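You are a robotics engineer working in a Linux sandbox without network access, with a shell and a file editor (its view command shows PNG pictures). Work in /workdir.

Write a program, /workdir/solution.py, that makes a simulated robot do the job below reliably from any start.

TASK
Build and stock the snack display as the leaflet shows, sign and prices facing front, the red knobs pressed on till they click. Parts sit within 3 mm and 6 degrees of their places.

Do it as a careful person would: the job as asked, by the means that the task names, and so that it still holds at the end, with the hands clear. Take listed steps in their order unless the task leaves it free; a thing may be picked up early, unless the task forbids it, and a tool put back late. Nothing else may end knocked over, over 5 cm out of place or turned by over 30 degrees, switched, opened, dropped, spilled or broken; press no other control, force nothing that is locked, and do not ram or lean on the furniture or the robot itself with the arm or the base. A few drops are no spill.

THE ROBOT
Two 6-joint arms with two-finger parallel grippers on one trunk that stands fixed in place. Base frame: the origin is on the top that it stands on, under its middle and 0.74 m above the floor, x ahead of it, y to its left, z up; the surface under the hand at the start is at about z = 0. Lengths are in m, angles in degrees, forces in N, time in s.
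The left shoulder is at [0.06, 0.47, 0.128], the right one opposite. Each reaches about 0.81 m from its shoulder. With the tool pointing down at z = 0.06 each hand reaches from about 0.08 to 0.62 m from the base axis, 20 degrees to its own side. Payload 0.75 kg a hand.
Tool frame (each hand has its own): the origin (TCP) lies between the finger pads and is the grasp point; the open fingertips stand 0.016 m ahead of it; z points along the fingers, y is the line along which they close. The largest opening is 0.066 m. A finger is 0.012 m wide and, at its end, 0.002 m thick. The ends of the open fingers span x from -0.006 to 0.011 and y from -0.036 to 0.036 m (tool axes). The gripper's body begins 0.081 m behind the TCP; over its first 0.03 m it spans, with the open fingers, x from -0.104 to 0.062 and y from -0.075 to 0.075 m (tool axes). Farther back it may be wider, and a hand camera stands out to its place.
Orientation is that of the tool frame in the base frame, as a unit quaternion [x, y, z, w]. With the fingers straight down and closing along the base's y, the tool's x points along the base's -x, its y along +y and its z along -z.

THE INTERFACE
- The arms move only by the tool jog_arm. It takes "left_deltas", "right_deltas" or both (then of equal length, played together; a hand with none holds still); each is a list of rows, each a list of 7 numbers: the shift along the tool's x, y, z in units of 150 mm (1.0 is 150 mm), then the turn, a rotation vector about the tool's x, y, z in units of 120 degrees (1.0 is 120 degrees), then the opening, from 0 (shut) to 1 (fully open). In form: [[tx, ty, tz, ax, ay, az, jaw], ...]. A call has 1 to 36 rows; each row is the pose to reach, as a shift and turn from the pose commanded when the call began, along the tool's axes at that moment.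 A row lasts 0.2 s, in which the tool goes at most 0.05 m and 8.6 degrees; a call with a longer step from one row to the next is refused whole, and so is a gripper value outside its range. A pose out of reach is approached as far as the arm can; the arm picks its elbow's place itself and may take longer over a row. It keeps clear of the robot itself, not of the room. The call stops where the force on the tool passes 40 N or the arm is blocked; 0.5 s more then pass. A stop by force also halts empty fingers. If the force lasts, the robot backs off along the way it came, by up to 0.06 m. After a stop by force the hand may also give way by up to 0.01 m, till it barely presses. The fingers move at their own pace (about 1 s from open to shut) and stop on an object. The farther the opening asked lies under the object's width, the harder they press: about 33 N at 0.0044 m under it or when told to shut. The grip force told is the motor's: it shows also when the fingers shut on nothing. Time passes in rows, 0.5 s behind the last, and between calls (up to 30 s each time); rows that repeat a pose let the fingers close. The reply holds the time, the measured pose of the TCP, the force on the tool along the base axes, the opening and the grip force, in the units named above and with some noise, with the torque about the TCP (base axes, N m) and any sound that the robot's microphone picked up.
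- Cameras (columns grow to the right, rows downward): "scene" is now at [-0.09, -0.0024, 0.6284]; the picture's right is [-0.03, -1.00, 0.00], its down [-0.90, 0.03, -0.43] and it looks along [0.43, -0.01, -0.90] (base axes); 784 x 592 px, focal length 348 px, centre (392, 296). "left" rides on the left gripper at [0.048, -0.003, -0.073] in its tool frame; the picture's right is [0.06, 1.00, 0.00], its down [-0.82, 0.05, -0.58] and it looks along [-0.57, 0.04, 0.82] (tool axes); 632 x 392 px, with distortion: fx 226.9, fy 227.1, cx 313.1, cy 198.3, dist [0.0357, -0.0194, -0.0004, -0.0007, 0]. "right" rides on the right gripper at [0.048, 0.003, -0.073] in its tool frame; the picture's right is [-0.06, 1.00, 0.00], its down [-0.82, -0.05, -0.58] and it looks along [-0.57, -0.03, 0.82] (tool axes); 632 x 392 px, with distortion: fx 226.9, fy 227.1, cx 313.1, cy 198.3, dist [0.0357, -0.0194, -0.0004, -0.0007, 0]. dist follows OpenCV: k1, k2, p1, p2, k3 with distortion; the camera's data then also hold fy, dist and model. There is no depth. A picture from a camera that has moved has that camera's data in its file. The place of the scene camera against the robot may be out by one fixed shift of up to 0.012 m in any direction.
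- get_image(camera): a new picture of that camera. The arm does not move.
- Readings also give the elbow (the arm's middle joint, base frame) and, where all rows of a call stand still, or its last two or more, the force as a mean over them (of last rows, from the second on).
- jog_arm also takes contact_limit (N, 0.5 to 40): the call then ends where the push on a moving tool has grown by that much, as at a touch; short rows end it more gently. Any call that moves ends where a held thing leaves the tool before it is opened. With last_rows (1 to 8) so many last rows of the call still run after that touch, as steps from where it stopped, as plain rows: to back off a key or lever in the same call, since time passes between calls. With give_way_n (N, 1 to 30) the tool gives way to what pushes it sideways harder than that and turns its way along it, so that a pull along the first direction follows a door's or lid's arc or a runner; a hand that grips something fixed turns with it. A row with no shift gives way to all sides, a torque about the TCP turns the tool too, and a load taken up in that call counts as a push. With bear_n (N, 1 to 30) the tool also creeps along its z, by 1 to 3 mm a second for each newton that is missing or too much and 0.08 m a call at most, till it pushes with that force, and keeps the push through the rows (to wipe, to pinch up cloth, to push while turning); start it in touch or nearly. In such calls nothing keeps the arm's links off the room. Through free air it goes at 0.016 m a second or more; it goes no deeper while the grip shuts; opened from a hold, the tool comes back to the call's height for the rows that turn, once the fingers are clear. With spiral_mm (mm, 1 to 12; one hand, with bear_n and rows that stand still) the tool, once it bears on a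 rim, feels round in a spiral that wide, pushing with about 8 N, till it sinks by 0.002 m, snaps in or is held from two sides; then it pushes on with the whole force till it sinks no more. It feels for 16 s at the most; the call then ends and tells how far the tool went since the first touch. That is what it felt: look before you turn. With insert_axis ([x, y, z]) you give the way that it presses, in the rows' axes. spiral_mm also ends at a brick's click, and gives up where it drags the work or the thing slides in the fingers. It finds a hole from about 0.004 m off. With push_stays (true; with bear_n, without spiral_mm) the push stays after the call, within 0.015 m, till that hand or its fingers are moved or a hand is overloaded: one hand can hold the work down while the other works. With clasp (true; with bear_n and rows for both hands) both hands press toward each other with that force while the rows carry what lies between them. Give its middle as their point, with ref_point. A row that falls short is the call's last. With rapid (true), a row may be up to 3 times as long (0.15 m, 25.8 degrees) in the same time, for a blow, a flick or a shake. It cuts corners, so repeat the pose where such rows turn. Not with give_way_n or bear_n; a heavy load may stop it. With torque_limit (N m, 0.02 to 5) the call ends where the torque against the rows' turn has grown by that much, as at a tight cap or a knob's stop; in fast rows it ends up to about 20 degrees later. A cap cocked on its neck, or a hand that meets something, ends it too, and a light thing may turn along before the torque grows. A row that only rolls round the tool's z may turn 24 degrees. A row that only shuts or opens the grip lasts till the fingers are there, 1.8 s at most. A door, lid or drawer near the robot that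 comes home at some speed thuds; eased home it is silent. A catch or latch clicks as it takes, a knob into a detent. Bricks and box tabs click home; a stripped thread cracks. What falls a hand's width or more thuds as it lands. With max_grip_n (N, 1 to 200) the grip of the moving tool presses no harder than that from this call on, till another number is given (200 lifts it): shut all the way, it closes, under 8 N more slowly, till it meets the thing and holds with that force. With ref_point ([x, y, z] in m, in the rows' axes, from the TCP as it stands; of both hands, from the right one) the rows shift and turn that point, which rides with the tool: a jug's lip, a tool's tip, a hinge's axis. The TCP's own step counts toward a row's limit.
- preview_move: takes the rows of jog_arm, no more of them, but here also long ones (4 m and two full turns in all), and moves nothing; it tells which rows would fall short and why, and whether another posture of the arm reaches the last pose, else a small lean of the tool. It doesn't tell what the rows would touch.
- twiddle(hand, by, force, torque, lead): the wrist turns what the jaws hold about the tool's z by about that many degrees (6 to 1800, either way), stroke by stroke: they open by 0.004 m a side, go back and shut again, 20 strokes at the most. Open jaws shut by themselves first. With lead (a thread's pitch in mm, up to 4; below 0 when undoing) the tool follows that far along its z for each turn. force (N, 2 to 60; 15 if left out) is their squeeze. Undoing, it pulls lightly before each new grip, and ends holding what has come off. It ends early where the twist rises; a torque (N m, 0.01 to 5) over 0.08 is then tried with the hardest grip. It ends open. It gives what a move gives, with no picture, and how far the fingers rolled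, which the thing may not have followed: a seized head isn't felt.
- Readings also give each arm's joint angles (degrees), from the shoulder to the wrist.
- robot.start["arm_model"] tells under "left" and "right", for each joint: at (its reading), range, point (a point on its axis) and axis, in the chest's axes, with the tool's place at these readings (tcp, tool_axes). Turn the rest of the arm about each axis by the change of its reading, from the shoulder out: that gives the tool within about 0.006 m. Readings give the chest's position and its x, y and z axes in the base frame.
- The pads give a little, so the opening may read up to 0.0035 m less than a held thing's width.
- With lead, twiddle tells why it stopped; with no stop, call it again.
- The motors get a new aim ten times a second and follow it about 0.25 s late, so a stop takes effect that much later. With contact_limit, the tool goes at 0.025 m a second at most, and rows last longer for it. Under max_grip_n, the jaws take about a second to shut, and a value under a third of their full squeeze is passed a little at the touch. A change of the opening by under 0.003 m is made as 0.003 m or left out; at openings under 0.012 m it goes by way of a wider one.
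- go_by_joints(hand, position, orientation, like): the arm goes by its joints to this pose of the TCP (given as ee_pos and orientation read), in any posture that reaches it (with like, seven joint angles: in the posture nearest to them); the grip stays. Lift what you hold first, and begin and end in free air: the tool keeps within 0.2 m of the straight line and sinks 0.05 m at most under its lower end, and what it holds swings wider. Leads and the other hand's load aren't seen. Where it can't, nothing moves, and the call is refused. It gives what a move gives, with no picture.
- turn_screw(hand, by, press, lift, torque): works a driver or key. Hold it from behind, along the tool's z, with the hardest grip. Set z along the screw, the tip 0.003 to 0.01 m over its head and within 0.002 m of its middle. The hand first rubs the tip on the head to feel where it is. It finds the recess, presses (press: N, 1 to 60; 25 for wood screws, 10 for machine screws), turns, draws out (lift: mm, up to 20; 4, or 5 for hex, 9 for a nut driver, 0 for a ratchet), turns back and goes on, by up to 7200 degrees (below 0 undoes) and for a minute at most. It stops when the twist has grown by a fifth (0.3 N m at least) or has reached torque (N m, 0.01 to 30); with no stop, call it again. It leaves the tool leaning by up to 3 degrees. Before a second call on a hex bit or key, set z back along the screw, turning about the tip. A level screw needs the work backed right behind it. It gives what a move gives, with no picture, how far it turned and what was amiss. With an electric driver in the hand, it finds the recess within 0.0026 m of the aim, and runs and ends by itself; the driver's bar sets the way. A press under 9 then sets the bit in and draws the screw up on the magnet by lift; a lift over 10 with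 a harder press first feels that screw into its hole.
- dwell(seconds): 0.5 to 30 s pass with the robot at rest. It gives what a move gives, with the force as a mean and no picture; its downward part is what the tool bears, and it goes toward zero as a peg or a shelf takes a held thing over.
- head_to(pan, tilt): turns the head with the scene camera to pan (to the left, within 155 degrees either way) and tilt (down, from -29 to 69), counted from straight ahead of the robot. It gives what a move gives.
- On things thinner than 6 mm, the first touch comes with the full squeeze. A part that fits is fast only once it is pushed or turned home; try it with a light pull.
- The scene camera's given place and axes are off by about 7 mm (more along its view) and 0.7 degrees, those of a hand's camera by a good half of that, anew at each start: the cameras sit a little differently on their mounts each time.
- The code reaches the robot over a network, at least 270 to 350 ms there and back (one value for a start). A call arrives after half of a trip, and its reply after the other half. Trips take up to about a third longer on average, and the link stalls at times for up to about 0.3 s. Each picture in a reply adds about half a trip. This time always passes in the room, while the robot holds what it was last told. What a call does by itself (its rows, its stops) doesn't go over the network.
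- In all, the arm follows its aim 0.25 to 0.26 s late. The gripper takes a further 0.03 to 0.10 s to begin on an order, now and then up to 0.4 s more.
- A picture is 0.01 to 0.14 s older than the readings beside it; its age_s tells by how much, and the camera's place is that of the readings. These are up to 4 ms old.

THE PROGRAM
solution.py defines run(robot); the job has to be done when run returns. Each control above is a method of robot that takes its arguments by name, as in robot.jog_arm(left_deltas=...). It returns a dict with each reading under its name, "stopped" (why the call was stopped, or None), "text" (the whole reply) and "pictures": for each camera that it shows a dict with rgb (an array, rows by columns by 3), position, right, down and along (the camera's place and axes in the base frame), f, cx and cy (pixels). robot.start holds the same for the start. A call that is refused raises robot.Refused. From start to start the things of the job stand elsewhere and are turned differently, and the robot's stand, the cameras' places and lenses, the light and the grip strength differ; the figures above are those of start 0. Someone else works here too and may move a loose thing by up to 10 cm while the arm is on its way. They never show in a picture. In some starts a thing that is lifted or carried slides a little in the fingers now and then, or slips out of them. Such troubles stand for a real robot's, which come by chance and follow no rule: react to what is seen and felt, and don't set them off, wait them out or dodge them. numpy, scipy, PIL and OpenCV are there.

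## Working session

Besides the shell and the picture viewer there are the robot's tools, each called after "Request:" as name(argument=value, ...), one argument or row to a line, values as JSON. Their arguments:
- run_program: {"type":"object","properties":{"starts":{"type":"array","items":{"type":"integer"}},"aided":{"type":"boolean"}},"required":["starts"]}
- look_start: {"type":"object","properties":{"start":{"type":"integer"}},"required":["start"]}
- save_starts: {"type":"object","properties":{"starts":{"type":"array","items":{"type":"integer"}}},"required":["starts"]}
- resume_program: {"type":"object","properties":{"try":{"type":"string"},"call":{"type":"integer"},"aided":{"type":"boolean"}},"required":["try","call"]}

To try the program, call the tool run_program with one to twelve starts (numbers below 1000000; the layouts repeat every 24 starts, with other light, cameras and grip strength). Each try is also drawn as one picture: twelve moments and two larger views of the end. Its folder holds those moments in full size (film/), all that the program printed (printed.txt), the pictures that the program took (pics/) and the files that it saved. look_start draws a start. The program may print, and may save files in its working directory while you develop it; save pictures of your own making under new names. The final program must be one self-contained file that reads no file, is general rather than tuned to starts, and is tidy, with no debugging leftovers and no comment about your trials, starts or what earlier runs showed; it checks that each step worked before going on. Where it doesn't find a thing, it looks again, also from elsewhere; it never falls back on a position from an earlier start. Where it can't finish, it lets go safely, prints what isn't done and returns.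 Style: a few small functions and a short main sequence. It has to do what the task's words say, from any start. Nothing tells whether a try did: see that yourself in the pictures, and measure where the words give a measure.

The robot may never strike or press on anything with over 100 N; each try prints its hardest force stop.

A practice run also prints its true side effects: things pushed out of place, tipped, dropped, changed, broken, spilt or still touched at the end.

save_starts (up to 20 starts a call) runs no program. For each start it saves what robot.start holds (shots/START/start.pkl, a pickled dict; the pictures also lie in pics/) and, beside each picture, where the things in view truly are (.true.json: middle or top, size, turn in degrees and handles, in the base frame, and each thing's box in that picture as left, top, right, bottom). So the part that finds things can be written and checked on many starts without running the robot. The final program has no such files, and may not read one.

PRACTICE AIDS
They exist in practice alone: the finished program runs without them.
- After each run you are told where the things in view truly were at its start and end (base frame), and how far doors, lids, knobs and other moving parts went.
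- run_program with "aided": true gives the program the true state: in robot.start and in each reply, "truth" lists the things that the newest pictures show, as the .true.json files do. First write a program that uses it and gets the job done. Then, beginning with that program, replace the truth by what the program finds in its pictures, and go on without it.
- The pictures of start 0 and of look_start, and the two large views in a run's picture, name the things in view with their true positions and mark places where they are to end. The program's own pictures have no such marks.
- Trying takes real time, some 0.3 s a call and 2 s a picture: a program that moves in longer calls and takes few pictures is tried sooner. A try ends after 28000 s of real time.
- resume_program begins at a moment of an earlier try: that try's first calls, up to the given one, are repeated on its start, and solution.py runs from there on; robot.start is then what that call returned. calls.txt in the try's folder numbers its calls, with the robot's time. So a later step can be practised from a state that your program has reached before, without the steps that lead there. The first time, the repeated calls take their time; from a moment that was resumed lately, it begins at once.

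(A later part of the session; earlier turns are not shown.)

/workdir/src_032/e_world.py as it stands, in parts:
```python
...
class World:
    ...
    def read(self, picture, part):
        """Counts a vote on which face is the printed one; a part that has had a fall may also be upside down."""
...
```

View /workdir/v/a.jpg

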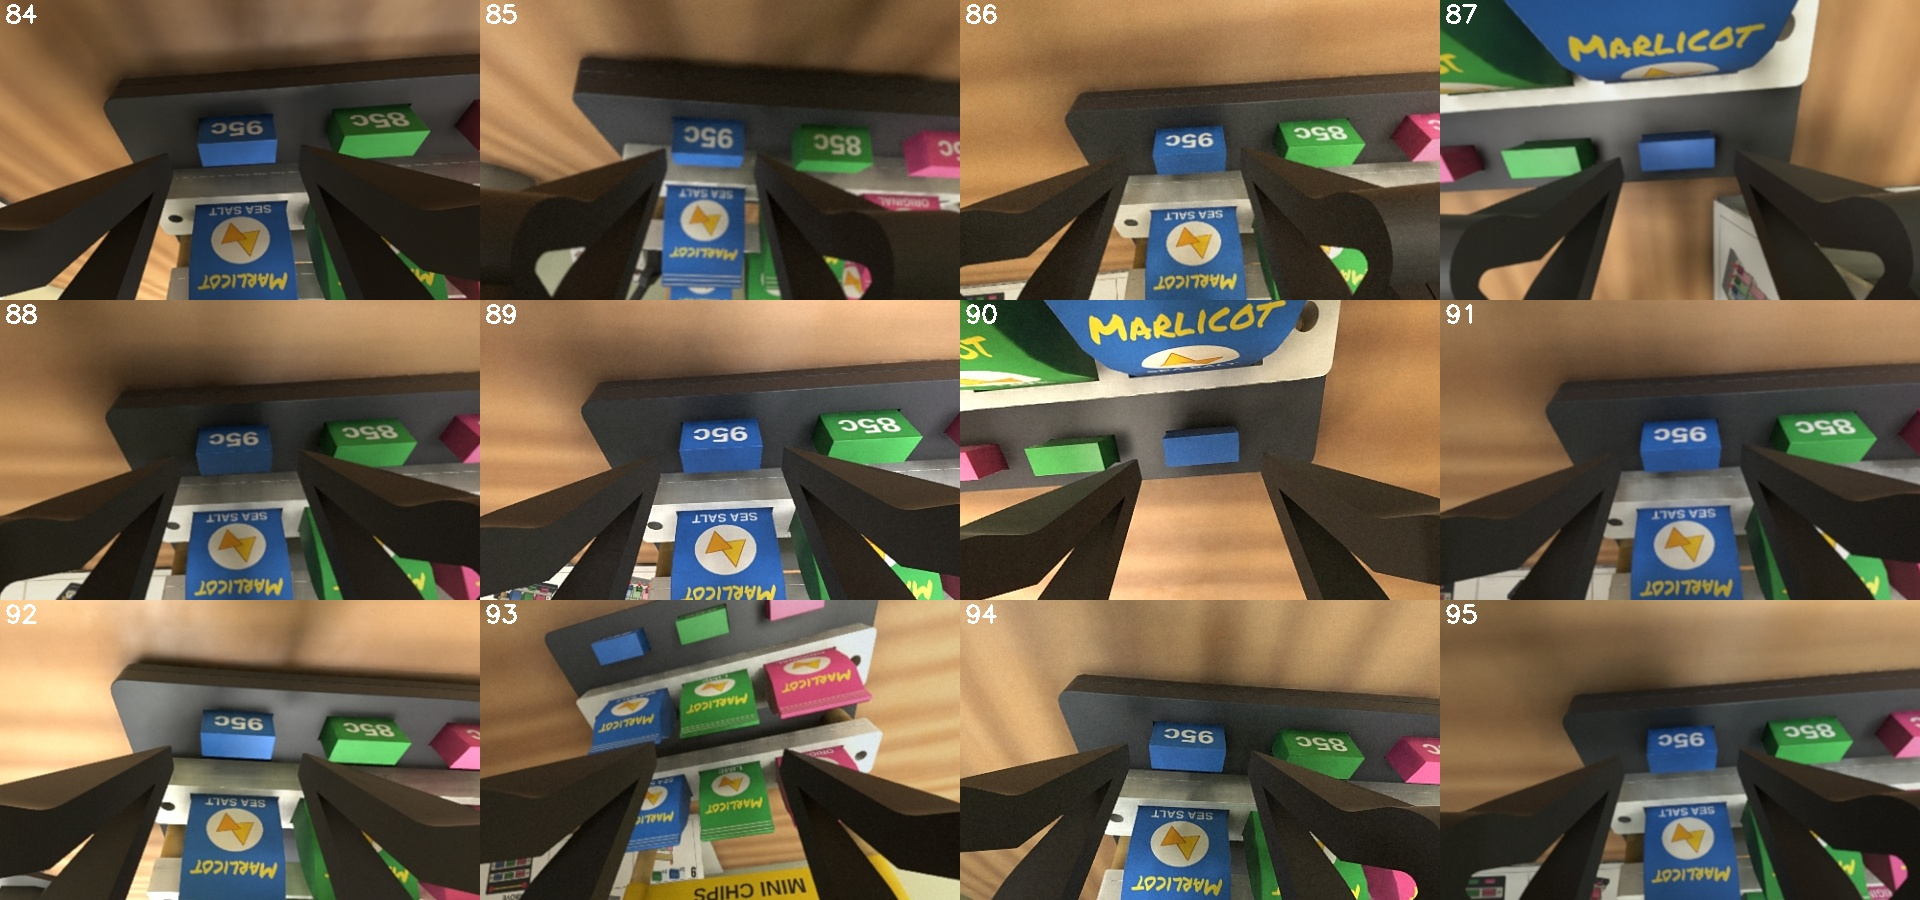

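View /workdir/v/b.jpg

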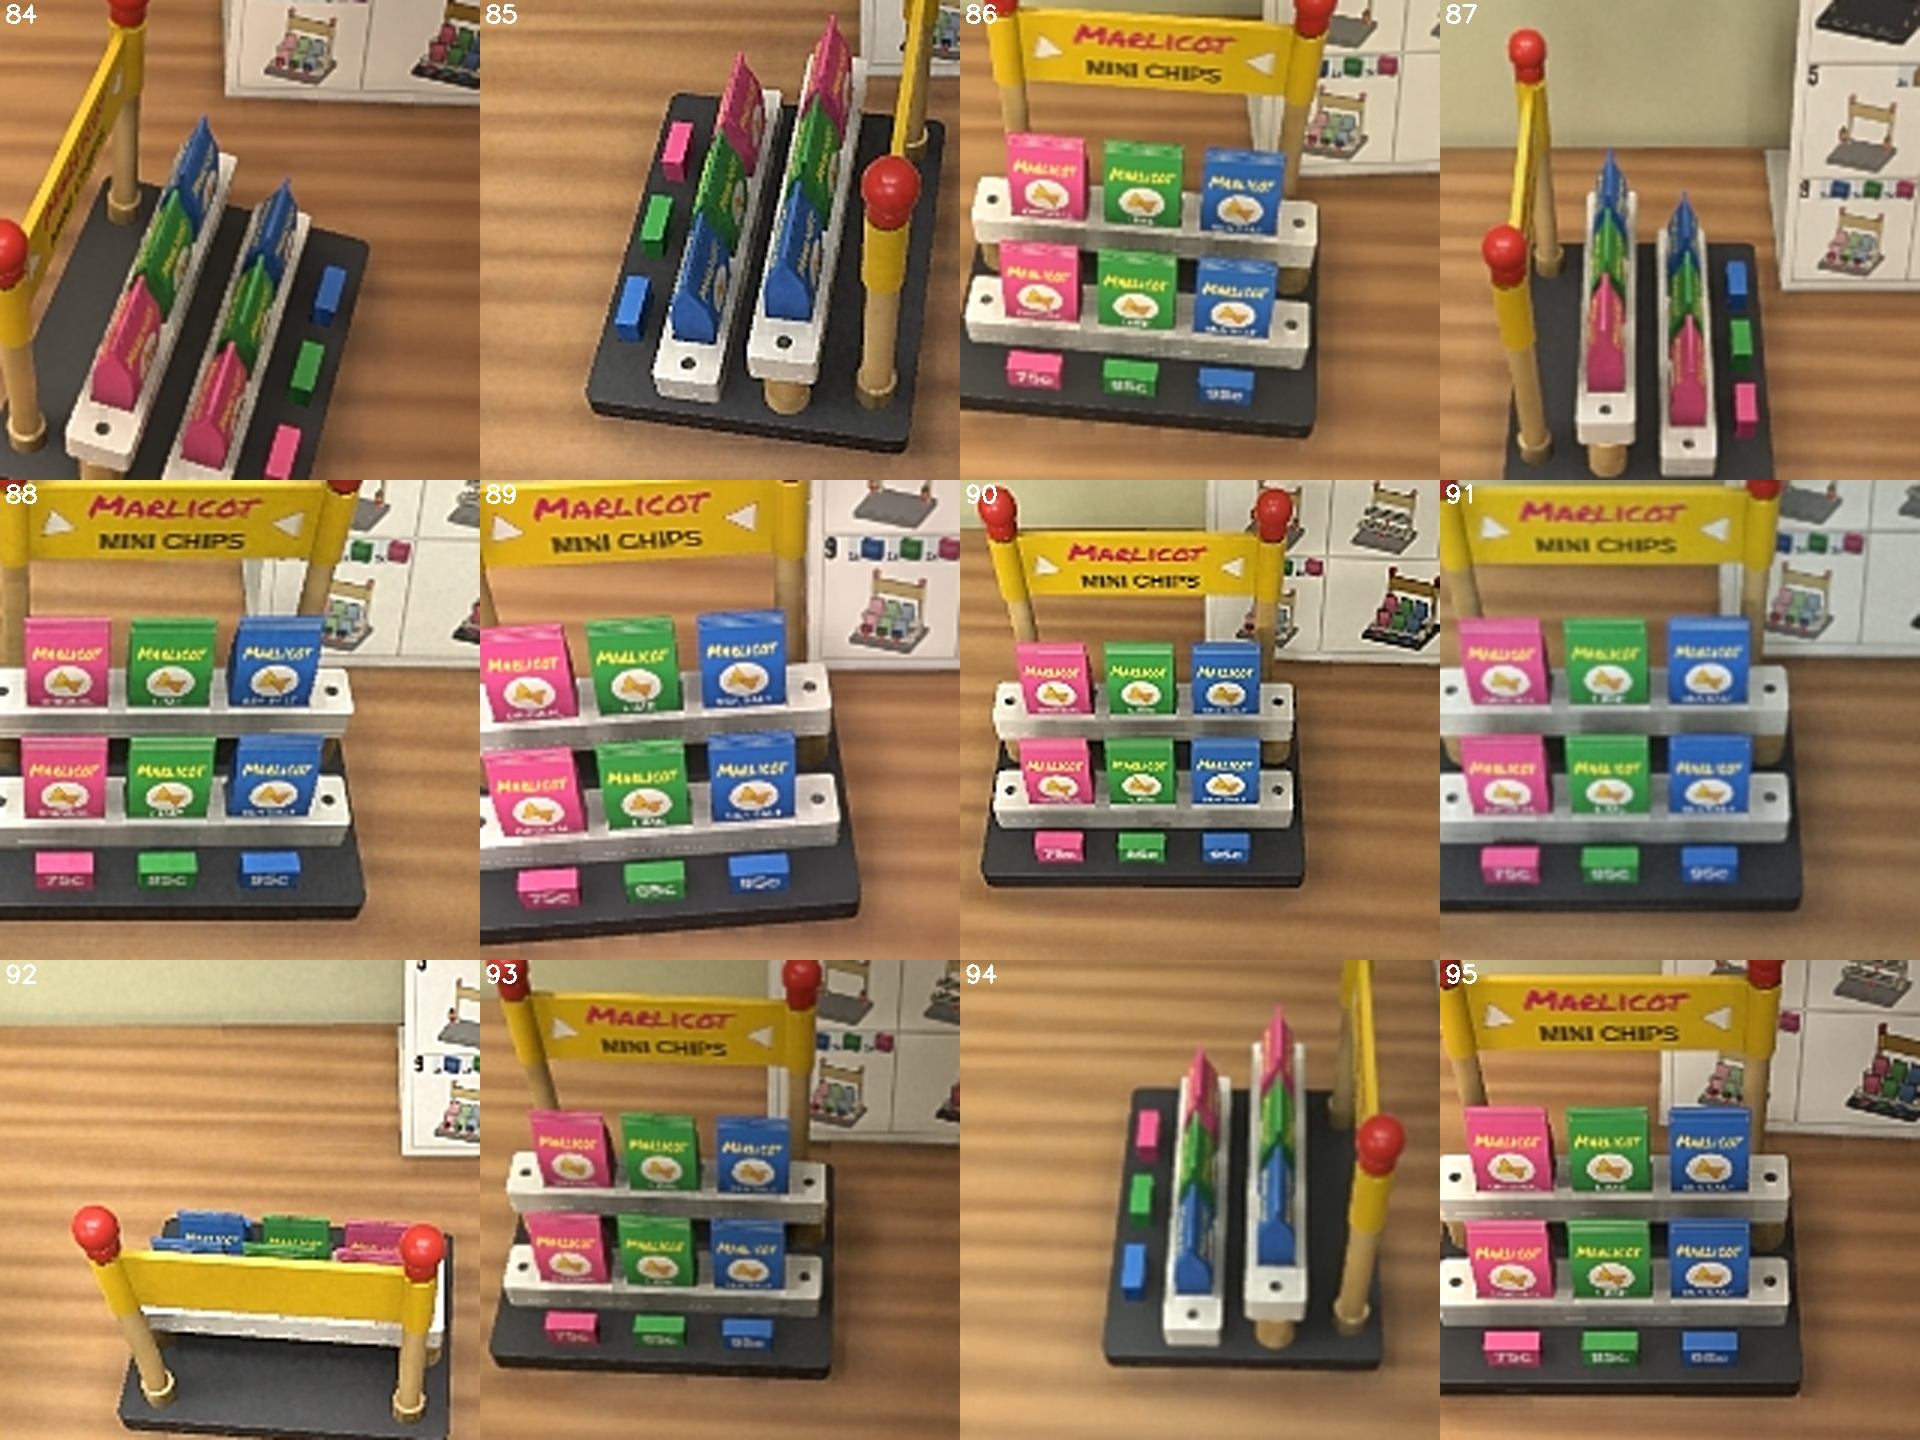

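```bash
cd /workdir && cat src/a_geometry.py; sed -n 1,60p src/b_parts.py; sed -n 1,96p src/d_vision.py; cat build.sh
```

```text
"""Builds and stocks the snack display.

All parts are known solids. Their outlines are fitted to the pictures, and one Kalman filter keeps the
poses of the parts together with the errors of the arms and cameras. Every part is then picked, measured
in the fingers, lined up over its seat, let in and checked, in the order of the leaflet.
"""
import collections
import contextlib
import copy
import functools
import itertools

import cv2
import numpy as np
from scipy.spatial.transform import Rotation

MM, DEG = 0.001, np.pi / 180
X, Y, Z = 0, 1, 2
RANDOM = np.random.default_rng(1)


class Trouble(Exception):
    """A step did not work."""


# ---------------------------------------------------------------- poses (4 x 4, also in stacks)

def spin(axis, angle):
    T = np.zeros(np.shape(angle) + (4, 4)) + np.eye(4)
    i, j = (axis + 1) % 3, (axis + 2) % 3
    T[..., i, i] = T[..., j, j] = np.cos(angle)
    T[..., j, i], T[..., i, j] = np.sin(angle), -np.sin(angle)
    return T


def shift(x=0.0, y=0.0, z=0.0):
    p = np.stack(np.broadcast_arrays(x, y, z), -1)
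    T = np.zeros(p.shape[:-1] + (4, 4)) + np.eye(4)
    T[..., :3, 3] = p
    return T


def pose(rotation, position):
    T = shift(*position)
    T[:3, :3] = rotation.as_matrix()
    return T


def inv(T):
    U = T.copy()
    U[..., :3, :3] = np.swapaxes(T[..., :3, :3], -1, -2)
    U[..., :3, 3:] = -U[..., :3, :3] @ T[..., :3, 3:]
    return U


def carry(T, points):
    return points @ np.swapaxes(T[..., :3, :3], -1, -2) + T[..., None, :3, 3]


def motion(step):
    """The pose reached by a shift and a rotation vector."""
    T = shift(*np.moveaxis(step[..., :3], -1, 0))
    T[..., :3, :3] = Rotation.from_rotvec(step[..., 3:]).as_matrix()
    return T


def step_of(T):
    return np.concatenate([T[..., :3, 3], Rotation.from_matrix(T[..., :3, :3]).as_rotvec()], -1)


def adjoint(T):
    """Takes a small motion from the axes of T into the axes that T is given in."""
    R = T[:3, :3]
    return np.block([[R, np.cross(T[:3, 3], R.T).T], [np.zeros((3, 3)), R]])


def norm(v):
    return np.linalg.norm(v, axis=-1)


def unit(v):
    return v / (norm(v)[..., None] + 1e-12)


# ---------------------------------------------------------------- the arms

SIDES = {'left': 1.0, 'right': -1.0}
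UPPER_ARM, CRANK, FOREARM, HAND = np.hypot(0.3, 0.06), np.arctan2(0.06, 0.3), 0.3, 0.1998
JOINT_AXES = (Z, Y, Y, Z, Y, Z)
JOINT_LOW = np.array([-55, -60, 26, -168, 12, -172]) * DEG
JOINT_HIGH = np.array([74.5, 66, 146, 168, 118, 172]) * DEG
AT_A_PINCH = np.array([0, 0, 14, 0, 0, 0]) * DEG
OPENING = 0.066


def shoulder(side):
    return np.array([0.06, 0.47 * SIDES[side], 0.128])


def links(side, q):
    """The frames of the six joints and of the tool."""
    offsets = (shoulder(side), (0, 0, 0), (0.06, 0, 0.3), (0, 0, FOREARM), (0, 0, 0), (0, 0, 0))
    frames = [np.eye(4)]
    for k, (offset, axis) in enumerate(zip(offsets, JOINT_AXES)):
        frames.append(frames[-1] @ shift(*offset) @ spin(axis, q[..., k] * (-SIDES[side] if axis == Z else 1)))
    return frames[1:] + [frames[-1] @ shift(z=HAND)]


def forward(side, q):
    return links(side, q)[-1]


def inverse(side, T):
    """The joint angles for tool poses; beyond the arm's length, those of the stretched arm."""
    wrist = T[..., :3, 3] - HAND * T[..., :3, Z] - shoulder(side)
    heading = np.arctan2(wrist[..., Y], wrist[..., X])
    cosine = np.clip((norm(wrist) ** 2 - UPPER_ARM ** 2 - FOREARM ** 2) / (2 * UPPER_ARM * FOREARM), -1, 1)
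    elbow = np.arccos(cosine)
    lift = np.arctan2(norm(wrist[..., :2]), wrist[..., Z]) - np.arctan2(FOREARM * np.sin(elbow), UPPER_ARM + FOREARM * cosine)
    M = spin(Y, -lift - elbow) @ spin(Z, -heading) @ T
    mirror = -SIDES[side]
    return np.stack([mirror * heading, lift - CRANK, elbow + CRANK, mirror * np.arctan2(M[..., Y, Z], M[..., X, Z]),
                     np.arccos(np.clip(M[..., Z, Z], -1, 1)), mirror * np.arctan2(M[..., Z, Y], -M[..., Z, X])], -1)


def joint_motions(side, q):
    """Column k: the motion, in base axes, of all that joint k carries."""
    return np.stack([adjoint(frame)[:, 3 + axis] * (-SIDES[side] if axis == Z else 1)
                     for frame, axis in zip(links(side, q), JOINT_AXES)], 1)


def excess(q):
    """How far a posture is beyond a joint's limit, folded up too tightly, or with the wrist too near the waist's axis."""
    radius = UPPER_ARM * np.sin(q[..., 1] + CRANK) + FOREARM * np.sin(q[..., 1] + q[..., 2])
    beyond = np.maximum(JOINT_LOW - q, q - JOINT_HIGH - AT_A_PINCH).max(-1)
    return np.max([beyond, q[..., 2] + q[..., 4] - 230 * DEG, (0.07 - radius) / FOREARM], 0)


def within_limits(q):
    return excess(q) < 0


# ---------------------------------------------------------------- the parts (mm; origin under the middle, front towards -y)

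def disc(radius, x=0, y=0, corners=24):
    angles = np.arange(corners) * 2 * np.pi / corners
    return np.c_[x + radius * np.cos(angles), y + radius * np.sin(angles)]


def rect(width, depth, x=0, y=0, radius=0):
    corners = np.array([[1, 1], [-1, 1], [-1, -1], [1, -1]]) * [width / 2 - radius, depth / 2 - radius] + [x, y]
    if not radius:
        return corners
    return np.vstack([c + disc(radius, corners=16)[np.arange(4 * k, 4 * k + 5) % 16] for k, c in enumerate(corners)])


def prism(ring, low, high):
    return [(ring, low), (ring, high)]


def lathe(profile, x=0, y=0):
    return [(disc(radius, x, y, 24 if profile[0][0] > 5 else 12), z) for radius, z in profile]


def ball(radius, top):
    return lathe([(radius * np.cos(a), top - radius + radius * np.sin(a)) for a in np.r_[-60:76:15, 87] * DEG])


def block(width, depth, low, high, x=0, y=0, radius=0):
    """A box with rounded upright edges: middle, half sizes, radius."""
    return np.array([x, y, (low + high) / 2, width / 2, depth / 2, (high - low) / 2, radius]) * MM


def post(radius, low, high, x=0, y=0):
    return block(2 * radius, 2 * radius, low, high, x, y, radius)


def faces_of(rings):
    """The corners of a convex solid, ring by ring, and the outward normals under, between and over the rings."""
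    corners = np.array([np.c_[ring, np.full(len(ring), z)] for ring, z in rings]) * MM
    along = np.roll(corners, -1, 1) - corners
    cap = np.tile([0.0, 0.0, 1.0], (1, corners.shape[1], 1))
    return corners, np.concatenate([-cap, unit(np.cross(along[:-1] + along[1:], corners[1:] - corners[:-1])), cap])


class Shape:
    """Convex solids and the rims of holes, as points along their edges; blocks stand in for them in collisions."""

    def __init__(self, solids, rims=(), blocks=(), turns=2, tan=()):
        self.blocks, self.turns, self.planes, self.hulls = np.array(blocks), turns, [], []
        edges, painted = [], []
        for k, rings in enumerate(solids):
            corners, normals = faces_of(rings)
            sides = normals[1:-1]
            for edge in ((corners, np.roll(corners, -1, 1), normals[:-1], normals[1:]),
                         (corners[:-1], corners[1:], sides, np.roll(sides, 1, 1))):
                edges.append(np.stack(edge, -2).reshape(-1, 4, 3))
                painted += [k not in tan] * len(edges[-1])
            flat = normals.reshape(-1, 3)
            self.planes.append(np.unique(np.c_[flat, (flat @ corners.reshape(-1, 3).T).max(1)].round(6), axis=0))
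            self.hulls.append(corners.reshape(-1, 3))
        for ring, z in rims:
# ---------------------------------------------------------------- pictures, and the fit of an outline to them

TABLE_RGB, TABLE_HUE = np.array([178, 130, 85], np.float32), 51
# Each colour as ramps (rises from, to; falls from, to) over hue in degrees, chroma and log brightness.
ANY = (-1e4, -1e3, 1e3, 1e4)
TINTS = {
    'pink': ((-60, -45, -10, 0), (0.25, 0.5, 1.4, 1.7), ANY),
    'red': ((-12, -4, 18, 30), (0.65, 1.0, 8, 9), ANY),
    'yellow': ((60, 68, 92, 100), (0.6, 0.9, 8, 9), ANY),
    'green': ((100, 112, 155, 170), (0.25, 0.45, 8, 9), ANY),
    'blue': ((180, 195, 245, 260), (0.1, 0.3, 8, 9), ANY),
    'white': (ANY, (-2, -1, 0.16, 0.26), (4.65, 4.95, 8, 9)),
    'black': (ANY, (-2, -1, 0.16, 0.28), (0, 1, 4.8, 5.1)),
    'dark': (ANY, ANY, (0, 1, 4.3, 4.7)),
    'tan': ((54, 60, 78, 88), (0.18, 0.3, 0.75, 1.0), (4.0, 4.4, 8, 9)),
    'table': ((28, 38, 54, 59), (0.2, 0.3, 0.65, 0.8), (3.9, 4.3, 8, 9)),
}


def ramp(values, a, b, c, d):
    return np.clip(np.minimum((values - a) / (b - a), (d - values) / (d - c)), 0, 1)


def hue_chroma_light(rgb):
    log = np.log(rgb + 8)
    a, b = log[..., 0] - log[..., 1] - 0.02, log[..., 1] - log[..., 2] - 0.05
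    return (np.arctan2(b, a) / DEG + 90) % 360 - 90, np.hypot(a, b), log.max(-1)


def wooden(rgb, around, leeway, darkest=4.3):
    hue, chroma, light = hue_chroma_light(rgb)
    return (abs(hue - around) < leeway) & (abs(chroma - 0.46) < 0.22) & (light > darkest)


def balance(rgb, history):
    """The gains that give the table its usual colour, kept near those of the camera's earlier pictures."""
    gain = np.median(history or [np.ones(3)], 0)
    for leeway in (18, 9):
        wood = wooden(rgb * gain, TABLE_HUE, leeway, 4.75) & (rgb[..., 0] < 245)
        if wood.mean() > 0.12:
            gain = TABLE_RGB / np.median(rgb[wood], 0)
    if wood.mean() > 0.2 or not history:
        history.append(gain)
    change = np.log(gain / np.median(history, 0))
    return np.float32(np.median(history, 0) * np.exp(change[1].clip(-0.25, 0.25) + (change - change[1]).clip(-0.05, 0.05)))


def table_hue(rgb):
    """The hue of the table near each pixel, which drifts with the light."""
    hue, around = hue_chroma_light(rgb)[0], TABLE_HUE
    for leeway in (13, 8, 7):
        wood = wooden(rgb, around, leeway).astype(np.float32)
        around = (cv2.GaussianBlur(wood * hue, (0, 0), 8) + 0.02 * TABLE_HUE) / (cv2.GaussianBlur(wood, (0, 0), 8) + 0.02)
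    return around


def lookup(image, pixels):
    """Interpolates an image at a table of pixels."""
    pixels = pixels.astype(np.float32)
    return cv2.remap(image, pixels[..., 0], pixels[..., 1], cv2.INTER_LINEAR, borderMode=cv2.BORDER_REPLICATE)


def pose_of_picture(data):
    return pose(Rotation.from_matrix(np.array([data['right'], data['down'], data['along']]).T), data['position'])


class View:
    """What a camera can show."""

    def __init__(self, data, camera):
        self.camera, self.focal, self.centre = camera, data['f'], np.array([data['cx'], data['cy']])
        self.size, self.covered = np.array(data['rgb'].shape[1::-1]), np.zeros(data['rgb'].shape[:2], np.uint8)

    def project(self, points):
        return self.centre + self.focal * points[..., :2] / np.maximum(points[..., 2:], 0.01)

    def shows(self, pixels, border=5):
        inside = np.all((pixels > border) & (pixels < self.size - 1 - border), -1)
        column, row = np.moveaxis(np.where(inside[..., None], pixels, 0).round().astype(int), -1, 0)
        return inside & (self.covered[row, column] == 0)


class Picture(View):
    """An undistorted picture, balanced so that the table has its usual colour."""

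    def __init__(self, data, camera):
        super().__init__(data, camera)
        rgb, self.cache = data['rgb'], {}
        if 'dist' in data:
            lens, plain = (np.array([[self.focal, 0, data['cx']], [0, fy, data['cy']], [0, 0, 1]]) for fy in (data['fy'], self.focal))
            maps = cv2.initUndistortRectifyMap(lens, np.array(data['dist']), None, plain, rgb.shape[1::-1], cv2.CV_32FC1)
            rgb = cv2.remap(rgb, *maps, cv2.INTER_CUBIC, borderMode=cv2.BORDER_REPLICATE)
        rgb = cv2.GaussianBlur(rgb.astype(np.float32), (0, 0), 0.7)
        small = cv2.resize(rgb, None, fx=0.25, fy=0.25, interpolation=cv2.INTER_AREA)
        gain = balance(small, camera.gains)
        self.rgb = rgb * gain
#!/bin/bash
# usage: build.sh [extra dev files...]  -> solution.py
cd /workdir; python - "$@" <<'P'
import sys,glob
parts=[open(f).read().strip('\n') for f in sorted(glob.glob('src/*.py'))+sys.argv[1:]]
open('solution.py','w').write('\n\n\n'.join(parts)+'\n'); compile(open('solution.py').read(),'solution.py','exec')
P
wc -l solution.py
```

```bash
cd /workdir && cat src/*.py > /tmp/plain.py && python - <<'EOF'
import ast,re,collections
s=open('/tmp/plain.py').read(); t=ast.parse(s)
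names=collections.Counter(re.findall(r'[A-Za-z_]\w*',s))
defs=set()
for n in ast.walk(t):
    if isinstance(n,(ast.FunctionDef,ast.ClassDef)): defs.add(n.name)
    if isinstance(n,ast.Name) and isinstance(n.ctx,ast.Store): defs.add(n.id)
    if isinstance(n,ast.Attribute) and isinstance(n.ctx,ast.Store): defs.add(n.attr)
    if isinstance(n,ast.alias): defs.add(n.asname or n.name)
print('once only:',[d for d in defs if names[d]==1])
for f in ast.walk(t):
    if isinstance(f,ast.FunctionDef):
        st={n.id for n in ast.walk(f) if isinstance(n,ast.Name) and isinstance(n.ctx,ast.Store)}|{a.arg for a in f.args.args}
        ld={n.id for n in ast.walk(f) if isinstance(n,ast.Name) and isinstance(n.ctx,ast.Load)}
        if st-ld-{'_','self','cls'}: print(f.name,st-ld-{'_'})
attrs={n.attr for n in ast.walk(t) if isinstance(n,ast.Attribute) and isinstance(n.ctx,ast.Store)}-{n.attr for n in ast.walk(t) if isinstance(n,ast.Attribute) and isinstance(n.ctx,ast.Load)}
print('attrs never read',attrs)
L=[len(l) for l in s.splitlines()]; print(len(L),max(L),sum(x>140 for x in L),sum(x>150 for x in L))
print(sorted(((f.end_lineno-f.lineno+1,f.name) for f in ast.walk(t) if isinstance(f,ast.FunctionDef)),reverse=True)[:10])
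EOF
```

```text
once only: ['__len__', '__str__']
cover_robot {'z'}
attrs never read {'reply'}
2262 158 21 3
[(30, 'find_leaflet'), (26, 'plan_move'), (26, '__init__'), (21, 'search'), (21, '__init__'), (19, 'likely_poses'), (19, 'install'), (19, 'foresee'), (19, 'best_entries'), (18, 'thorough_fit')]
```

```bash
cd /workdir && ls && ls src dev && cat build.sh && wc -l src/*.py && grep -n "reply" src/*.py | head -50 && cat dev/log.py
```

```text
build.sh
dev
exp
leaf.py
pics
runs
shots
solution.py
src
src_019
src_020
src_022
src_027
src_028
src_030
src_032
start0
v
dev:
KEEP
log.py
only.py
selfcol.py
steep.py
steps.py

src:
a_geometry.py
b_parts.py
c_belief.py
d_vision.py
e_world.py
f_plan.py
g_arm.py
h_job.py
#!/bin/bash
# usage: build.sh [extra dev files...]  -> solution.py
cd /workdir; python - "$@" <<'P'
import sys,glob
parts=[open(f).read().strip('\n') for f in sorted(glob.glob('src/*.py'))+sys.argv[1:]]
open('solution.py','w').write('\n\n\n'.join(parts)+'\n'); compile(open('solution.py').read(),'solution.py','exec')
P
wc -l solution.py
   142 src/a_geometry.py
   122 src/b_parts.py
   166 src/c_belief.py
   244 src/d_vision.py
   405 src/e_world.py
   442 src/f_plan.py
   192 src/g_arm.py
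   549 src/h_job.py
  2262 total
src/g_arm.py:15:        self.aim, self.jaw, self.reply = self.tool.q.copy(), 1.0, robot.start
src/g_arm.py:24:            self.reply = reply = self.robot.jog_arm(**{f'{self.side}_deltas': rows.tolist()}, **options)
src/g_arm.py:25:            self.tool.move_to(joints_in(reply, self.side))
src/g_arm.py:26:            self.world.widths[self.side] = reply[f'{self.side}_width']
src/g_arm.py:27:            self.clicked |= 'snap' in str(reply.get('heard'))
src/g_arm.py:28:            reason = reply['stopped'] or next((key for key in reply if 'out of reach' in key), None)
src/g_arm.py:191:def joints_in(reply, side):
src/g_arm.py:192:    return inverse(side, pose(Rotation.from_quat(reply[f'{side}_orientation']), reply[f'{side}_ee_pos']))
# ---- development only
import gzip, os, pickle, sys, time, traceback, functools
np.set_printoptions(suppress=True, linewidth=200, precision=2)
DEV = dict(calls=0, t=0.0, shots=0, job=None)


class Pick(pickle.Pickler):
    def persistent_id(self, o):
        if isinstance(o, type) and globals().get(o.__name__) is o and o.__module__ == Job.__module__: return ('cls', o.__name__)
        if o is DEV.get('robot'): return ('robot', 0)
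        if isinstance(o, Shape): return next((('shape', k) for k, s in SHAPES.items() if s is o), None)
        if isinstance(o, Fit): return ('none', 0)


class Unpick(pickle.Unpickler):
    def load(self):
        Part.missed, Part.maybe_inverted, World.wall = 0, False, None
        return super().load()

    def persistent_load(self, p):
        return {'cls': lambda: globals()[p[1]], 'robot': lambda: DEV.get('robot'), 'shape': lambda: SHAPES[p[1]], 'none': lambda: None}[p[0]]()


class Counted:
    def __init__(self, robot): self.__dict__.update(robot=robot, start=robot.start, Refused=robot.Refused)

    def __getattr__(self, name):
        def call(**k):
            r = getattr(self.robot, name)(**k); DEV['calls'] += 1; DEV['t'] = r.get('time', DEV['t'])
            if name == 'get_image': DEV['raw'] = r['pictures'][k['camera']]
            if name not in ('get_image', 'preview_move'):
                with open('replies.txt', 'a') as f: f.write('#%d %s %s %s\n' % (DEV['calls'], name, {a: (len(b) if 'deltas' in a else b) for a, b in k.items()}, {a: b for a, b in r.items() if a not in ('text', 'pictures', 'truth')}))
                extra = {a: b for a, b in r.items() if b and a not in ('text', 'pictures', 'truth', 'time') and not a.startswith(('left_', 'right_', 'chest', 'head', 'left joints', 'right joints'))}
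                if extra: say('   reply', str(extra)[:150])
            return r
        return call


def say(*a):
    with open('log.txt', 'a') as f: print('%4d %6.1f' % (DEV['calls'], DEV['t']), *a, file=f)


def six(T): x = step_of(T); return np.r_[x[:3] / MM, x[3:] / DEG].round(1)


def gripname(m):
    G = m.grip.pose; p = (G @ shift(x=2 * MM))[:3, 3] / MM
    return '%s w%d@%d,%d lean%d cost%.1f%s' % (m.side, m.grip.width / MM + .5, round(p[0]), round(p[2]), round(np.arctan2(G[2, 0], -G[2, 2]) / DEG), m.cost, '' if m.spot is None else ' to %s%s' % (m.spot[:2, 3], '' if m.spot[2, 2] > .99 else ' up %s' % m.spot[2, :3].round(1)))


def wrap(cls, name, before=None, after=None):
    if not hasattr(cls, name): return
    f = getattr(cls, name)

    @functools.wraps(f)
    def g(*a, **k):
        if before: before(*a, **k)
        try: r = f(*a, **k)
        except Trouble as t:
            if not getattr(t, 'said', 0): t.said = 1; say('TROUBLE in', name, ':', t)
            raise
        if after: after(r, *a, **k)
        return r
    setattr(cls, name, g)


def tracked(verdicts, w, p, subjects=()):
    DEV['shots'] += 1; k = 2 if p.camera.parent else 1
    im = cv2.resize(np.clip(p.rgb[:, :, ::-1], 0, 255).astype('u1'), None, fx=k, fy=k, interpolation=cv2.INTER_CUBIC)
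    for a in w.known():
        for u in Outline(p, a.shape, inv(p.camera.pose()) @ a.pose(), w.screens(p, a)).pixels:
            cv2.circle(im, tuple(np.round((u + .5) * k - .5).astype(int)), 0, {False: (0, 0, 255), None: (255, 0, 255)}.get(verdicts.get(a), (255, 255, 0) if a.colour != 'white' else (255, 0, 0)), -1)
    cv2.imwrite('o%04d.jpg' % DEV['calls'], im)
    fits = DEV.pop('fits', {})
    say('   look', *['%s:%s' % (str(a).replace(' ', '_'), 'unseen' if a not in verdicts else '%s(e%.2f p%.2f s%.0f n%d d%.1f/%.1f)' % (('ok' if verdicts[a] else 'NO') + 'W' * fits[a].wide, fits[a].edges, fits[a].paint, fits[a].surprise, fits[a].count, norm(fits[a].step[:3]) / MM, norm(fits[a].step[3:]) / DEG)) for a in w.parts if (a in subjects and p.camera.parent) or (verdicts.get(a) is False and (a.parent or not p.camera.parent))])


def before_track(w, p, subjects=()):
    if os.path.exists('/workdir/dev/KEEP'):
        with gzip.open('w%04d.pkl' % DEV['calls'], 'wb', 1) as f: Pick(f).dump((w, {k: v for k, v in DEV.get('raw', {}).items() if k != 'rgb'}, p.camera, list(subjects)))


def keep_state(job, seat):
    say('=====', seat.name)
    with gzip.open('state%04d.pkl' % DEV['calls'], 'wb', 1) as f: Pick(f).dump(job)


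wrap(World, 'track', before_track, tracked)
wrap(World, 'fit', None, lambda r, w, p, a: (setattr(r, 'wide', DEV.get('nth', 0)), 'nth' in DEV and DEV.update(nth=DEV['nth'] + 1), DEV.setdefault('fits', {}).__setitem__(a, r)))
wrap(World, 'thorough_fit', lambda *a: DEV.update(nth=0), lambda r, w, p, a: (DEV.pop('nth'), DEV['fits'].__setitem__(a, r)))
wrap(World, 'read', lambda w, p, a: DEV.update(v0=(a.print_votes, a.pose()[2, 2], a.maybe_inverted)), lambda r, w, p, a: (a.print_votes != DEV['v0'][0]) and say('   vote', a, round(a.print_votes - DEV['v0'][0], 2), 'INVERTED' * int(abs(a.pose()[2, 2] - DEV['v0'][1]) > .5), 'unsure' * int(a.maybe_inverted)))
wrap(Job, 'verify', lambda j, s, *a: a or say('RECHECK', s.name, s.part.missed))
wrap(Job, 'install', keep_state)
def things(j): say('   missing:', *[str(p) for p in j.world.parts if not p.known], '| loose:', *['%s%s' % (str(p).replace(' ', '_'), (p.middle() / MM).round().astype(int).tolist()) for p in j.world.loose()])
def probed(i, *h): say('   probed', six(motion(i.where())).tolist(), 'F', i.arm.reply[i.arm.side + '_contact_force'], *h)
def fwrap(name, after):
    f = globals()[name]
    def g(*a, **k):
        r = f(*a, **k); after(r, *a, **k); return r
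    globals()[name] = g
wrap(Job, 'begin', None, lambda r, j: (things(j), [say('   faults', s, (a.tool.offsets(a.tool.q) / DEG).round(1)) for s, a in j.arms.items()]))
wrap(Job, 'recover', lambda j: say('recover'))
wrap(Job, 'leans', None, lambda r, j, p: r and say('   LEANS', six(inv(j.sign.home(j.world)) @ j.sign.part.pose())))
wrap(Job, 'search', lambda j, p: say('search', p))
wrap(Job, 'glance', lambda j: say('glance'))
fwrap('detect', lambda r, w, p, a, *_: DEV['calls'] > 7 and say('   detect', a, round(r, 2), (a.middle() / MM).round(), 'up', a.pose()[2, :3].round(1)))
fwrap('sits', lambda r, p, home: say('   sits', six(inv(home) @ p.pose()), r))
wrap(Job, 'pick', lambda j, a, p, m: say('pick', p, (p.middle() / MM).round(), gripname(m)), lambda r, j, a, p, m: say('   in hand', six(m.grip.pose @ p.local)))
wrap(Job, 'prepare', lambda j: (keep_state(j, Seat('prepare', '', [], 0)), say('   leaflet', j.world.leaflet and (on_table(j.world.cameras['scene'].view, j.world.leaflet[0])[:, :2].ravel().round(3).tolist(), round(j.world.leaflet[1] / DEG)), 'wall', j.world.wall is not None and wall_block(j.world)[0][0, 3].round(3))))
wrap(Insertion, 'come_over', None, lambda r, i: probed(i, 'came over'))
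wrap(Job, 'set_down', lambda *a: say('set down'))
wrap(Job, 'leave', lambda j, a, p, s: say('leave; in hand', six(a.grip.pose @ inv(a.tool.pose()) @ p.pose())))
wrap(Insertion, 'run', lambda i: (DEV.update(ins=i), say('insert', six(i.way[1]))))
wrap(Insertion, 'line_up', None, lambda r, i, *_: probed(i, 'lined up', r))
wrap(Insertion, 'roll_in', lambda i: DEV.update(roll=[]), lambda r, i: (say('   roll', *DEV.pop('roll')), probed(i, 'rolled', r)))
wrap(Arm, 'step', None, lambda r, a, *_, **k: 'roll' in DEV and DEV['roll'].append(str(six(motion(DEV['ins'].where()))[:3].tolist()).replace(' ', '')))
wrap(Insertion, 'sink', None, lambda r, i: probed(i, 'sunk', r))
wrap(Arm, 'press', None, lambda r, a, f, *_: probed(DEV['ins'], 'pressed', f))
wrap(Arm, 'fingers', lambda a, *_, **k: DEV.update(T0=a.tool.pose()), lambda r, a, w, *_, **k: say('   grip %.1f -> %.1f' % (w / MM, r / MM), a.reply[a.side + '_finger_force'], 'tool moved', ((a.tool.pose() - DEV['T0'])[:3, 3] / MM).round(1)))
wrap(Arm, 'approach', lambda *a, **k: DEV.update(c0=DEV['calls']), lambda r, a, T, *w, **k: say('   approached', six(inv(T) @ a.tool.pose()), 'in', DEV['calls'] - DEV['c0']))
for n in ('travel', 'must_follow'): wrap(Arm, n)
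final_run = run


def run(robot):
    DEV['robot'] = robot = Counted(robot); t0 = time.process_time()
    for f in ('log.txt', 'replies.txt'): open(f, 'w')
    try:
        resume = open('/workdir/dev/RESUME').read().split() if os.path.exists('/workdir/dev/RESUME') else None
        if resume:
            DEV['calls'] = int(resume[1]); job = Unpick(gzip.open('/workdir/runs/%s/state%04d.pkl' % (resume[0], DEV['calls']), 'rb')).load()
            job.sign = job.seats[2]; job.sign.depth = 67 * MM; [setattr(c, 'gains', getattr(c, 'gains', [])) for c in job.world.cameras.values()]; exec(' '.join(resume[2:]), dict(globals(), job=job)); job.build(); job.finish()
        else: final_run(robot)
    except Trouble as t: print('TROUBLE', t)
    except Exception: say(traceback.format_exc()); print(traceback.format_exc()[-300:])
    say('end; cpu %.0f' % (time.process_time() - t0))


def keep_follow(arm, path, *a, **k): DEV['f0'] = (arm.tool.q.copy(), arm.aim.copy(), np.array(path).reshape(-1, 6)[-4:].copy())
def kept_follow(r, arm, path, *a, **k):
    with open('follows.pkl', 'ab') as f: pickle.dump((DEV['calls'], arm.side, str(arm.load), a, k, *DEV['f0'], arm.tool.q.copy(), arm.aim.copy(), r), f)
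wrap(Arm, 'follow', keep_follow, kept_follow)
```

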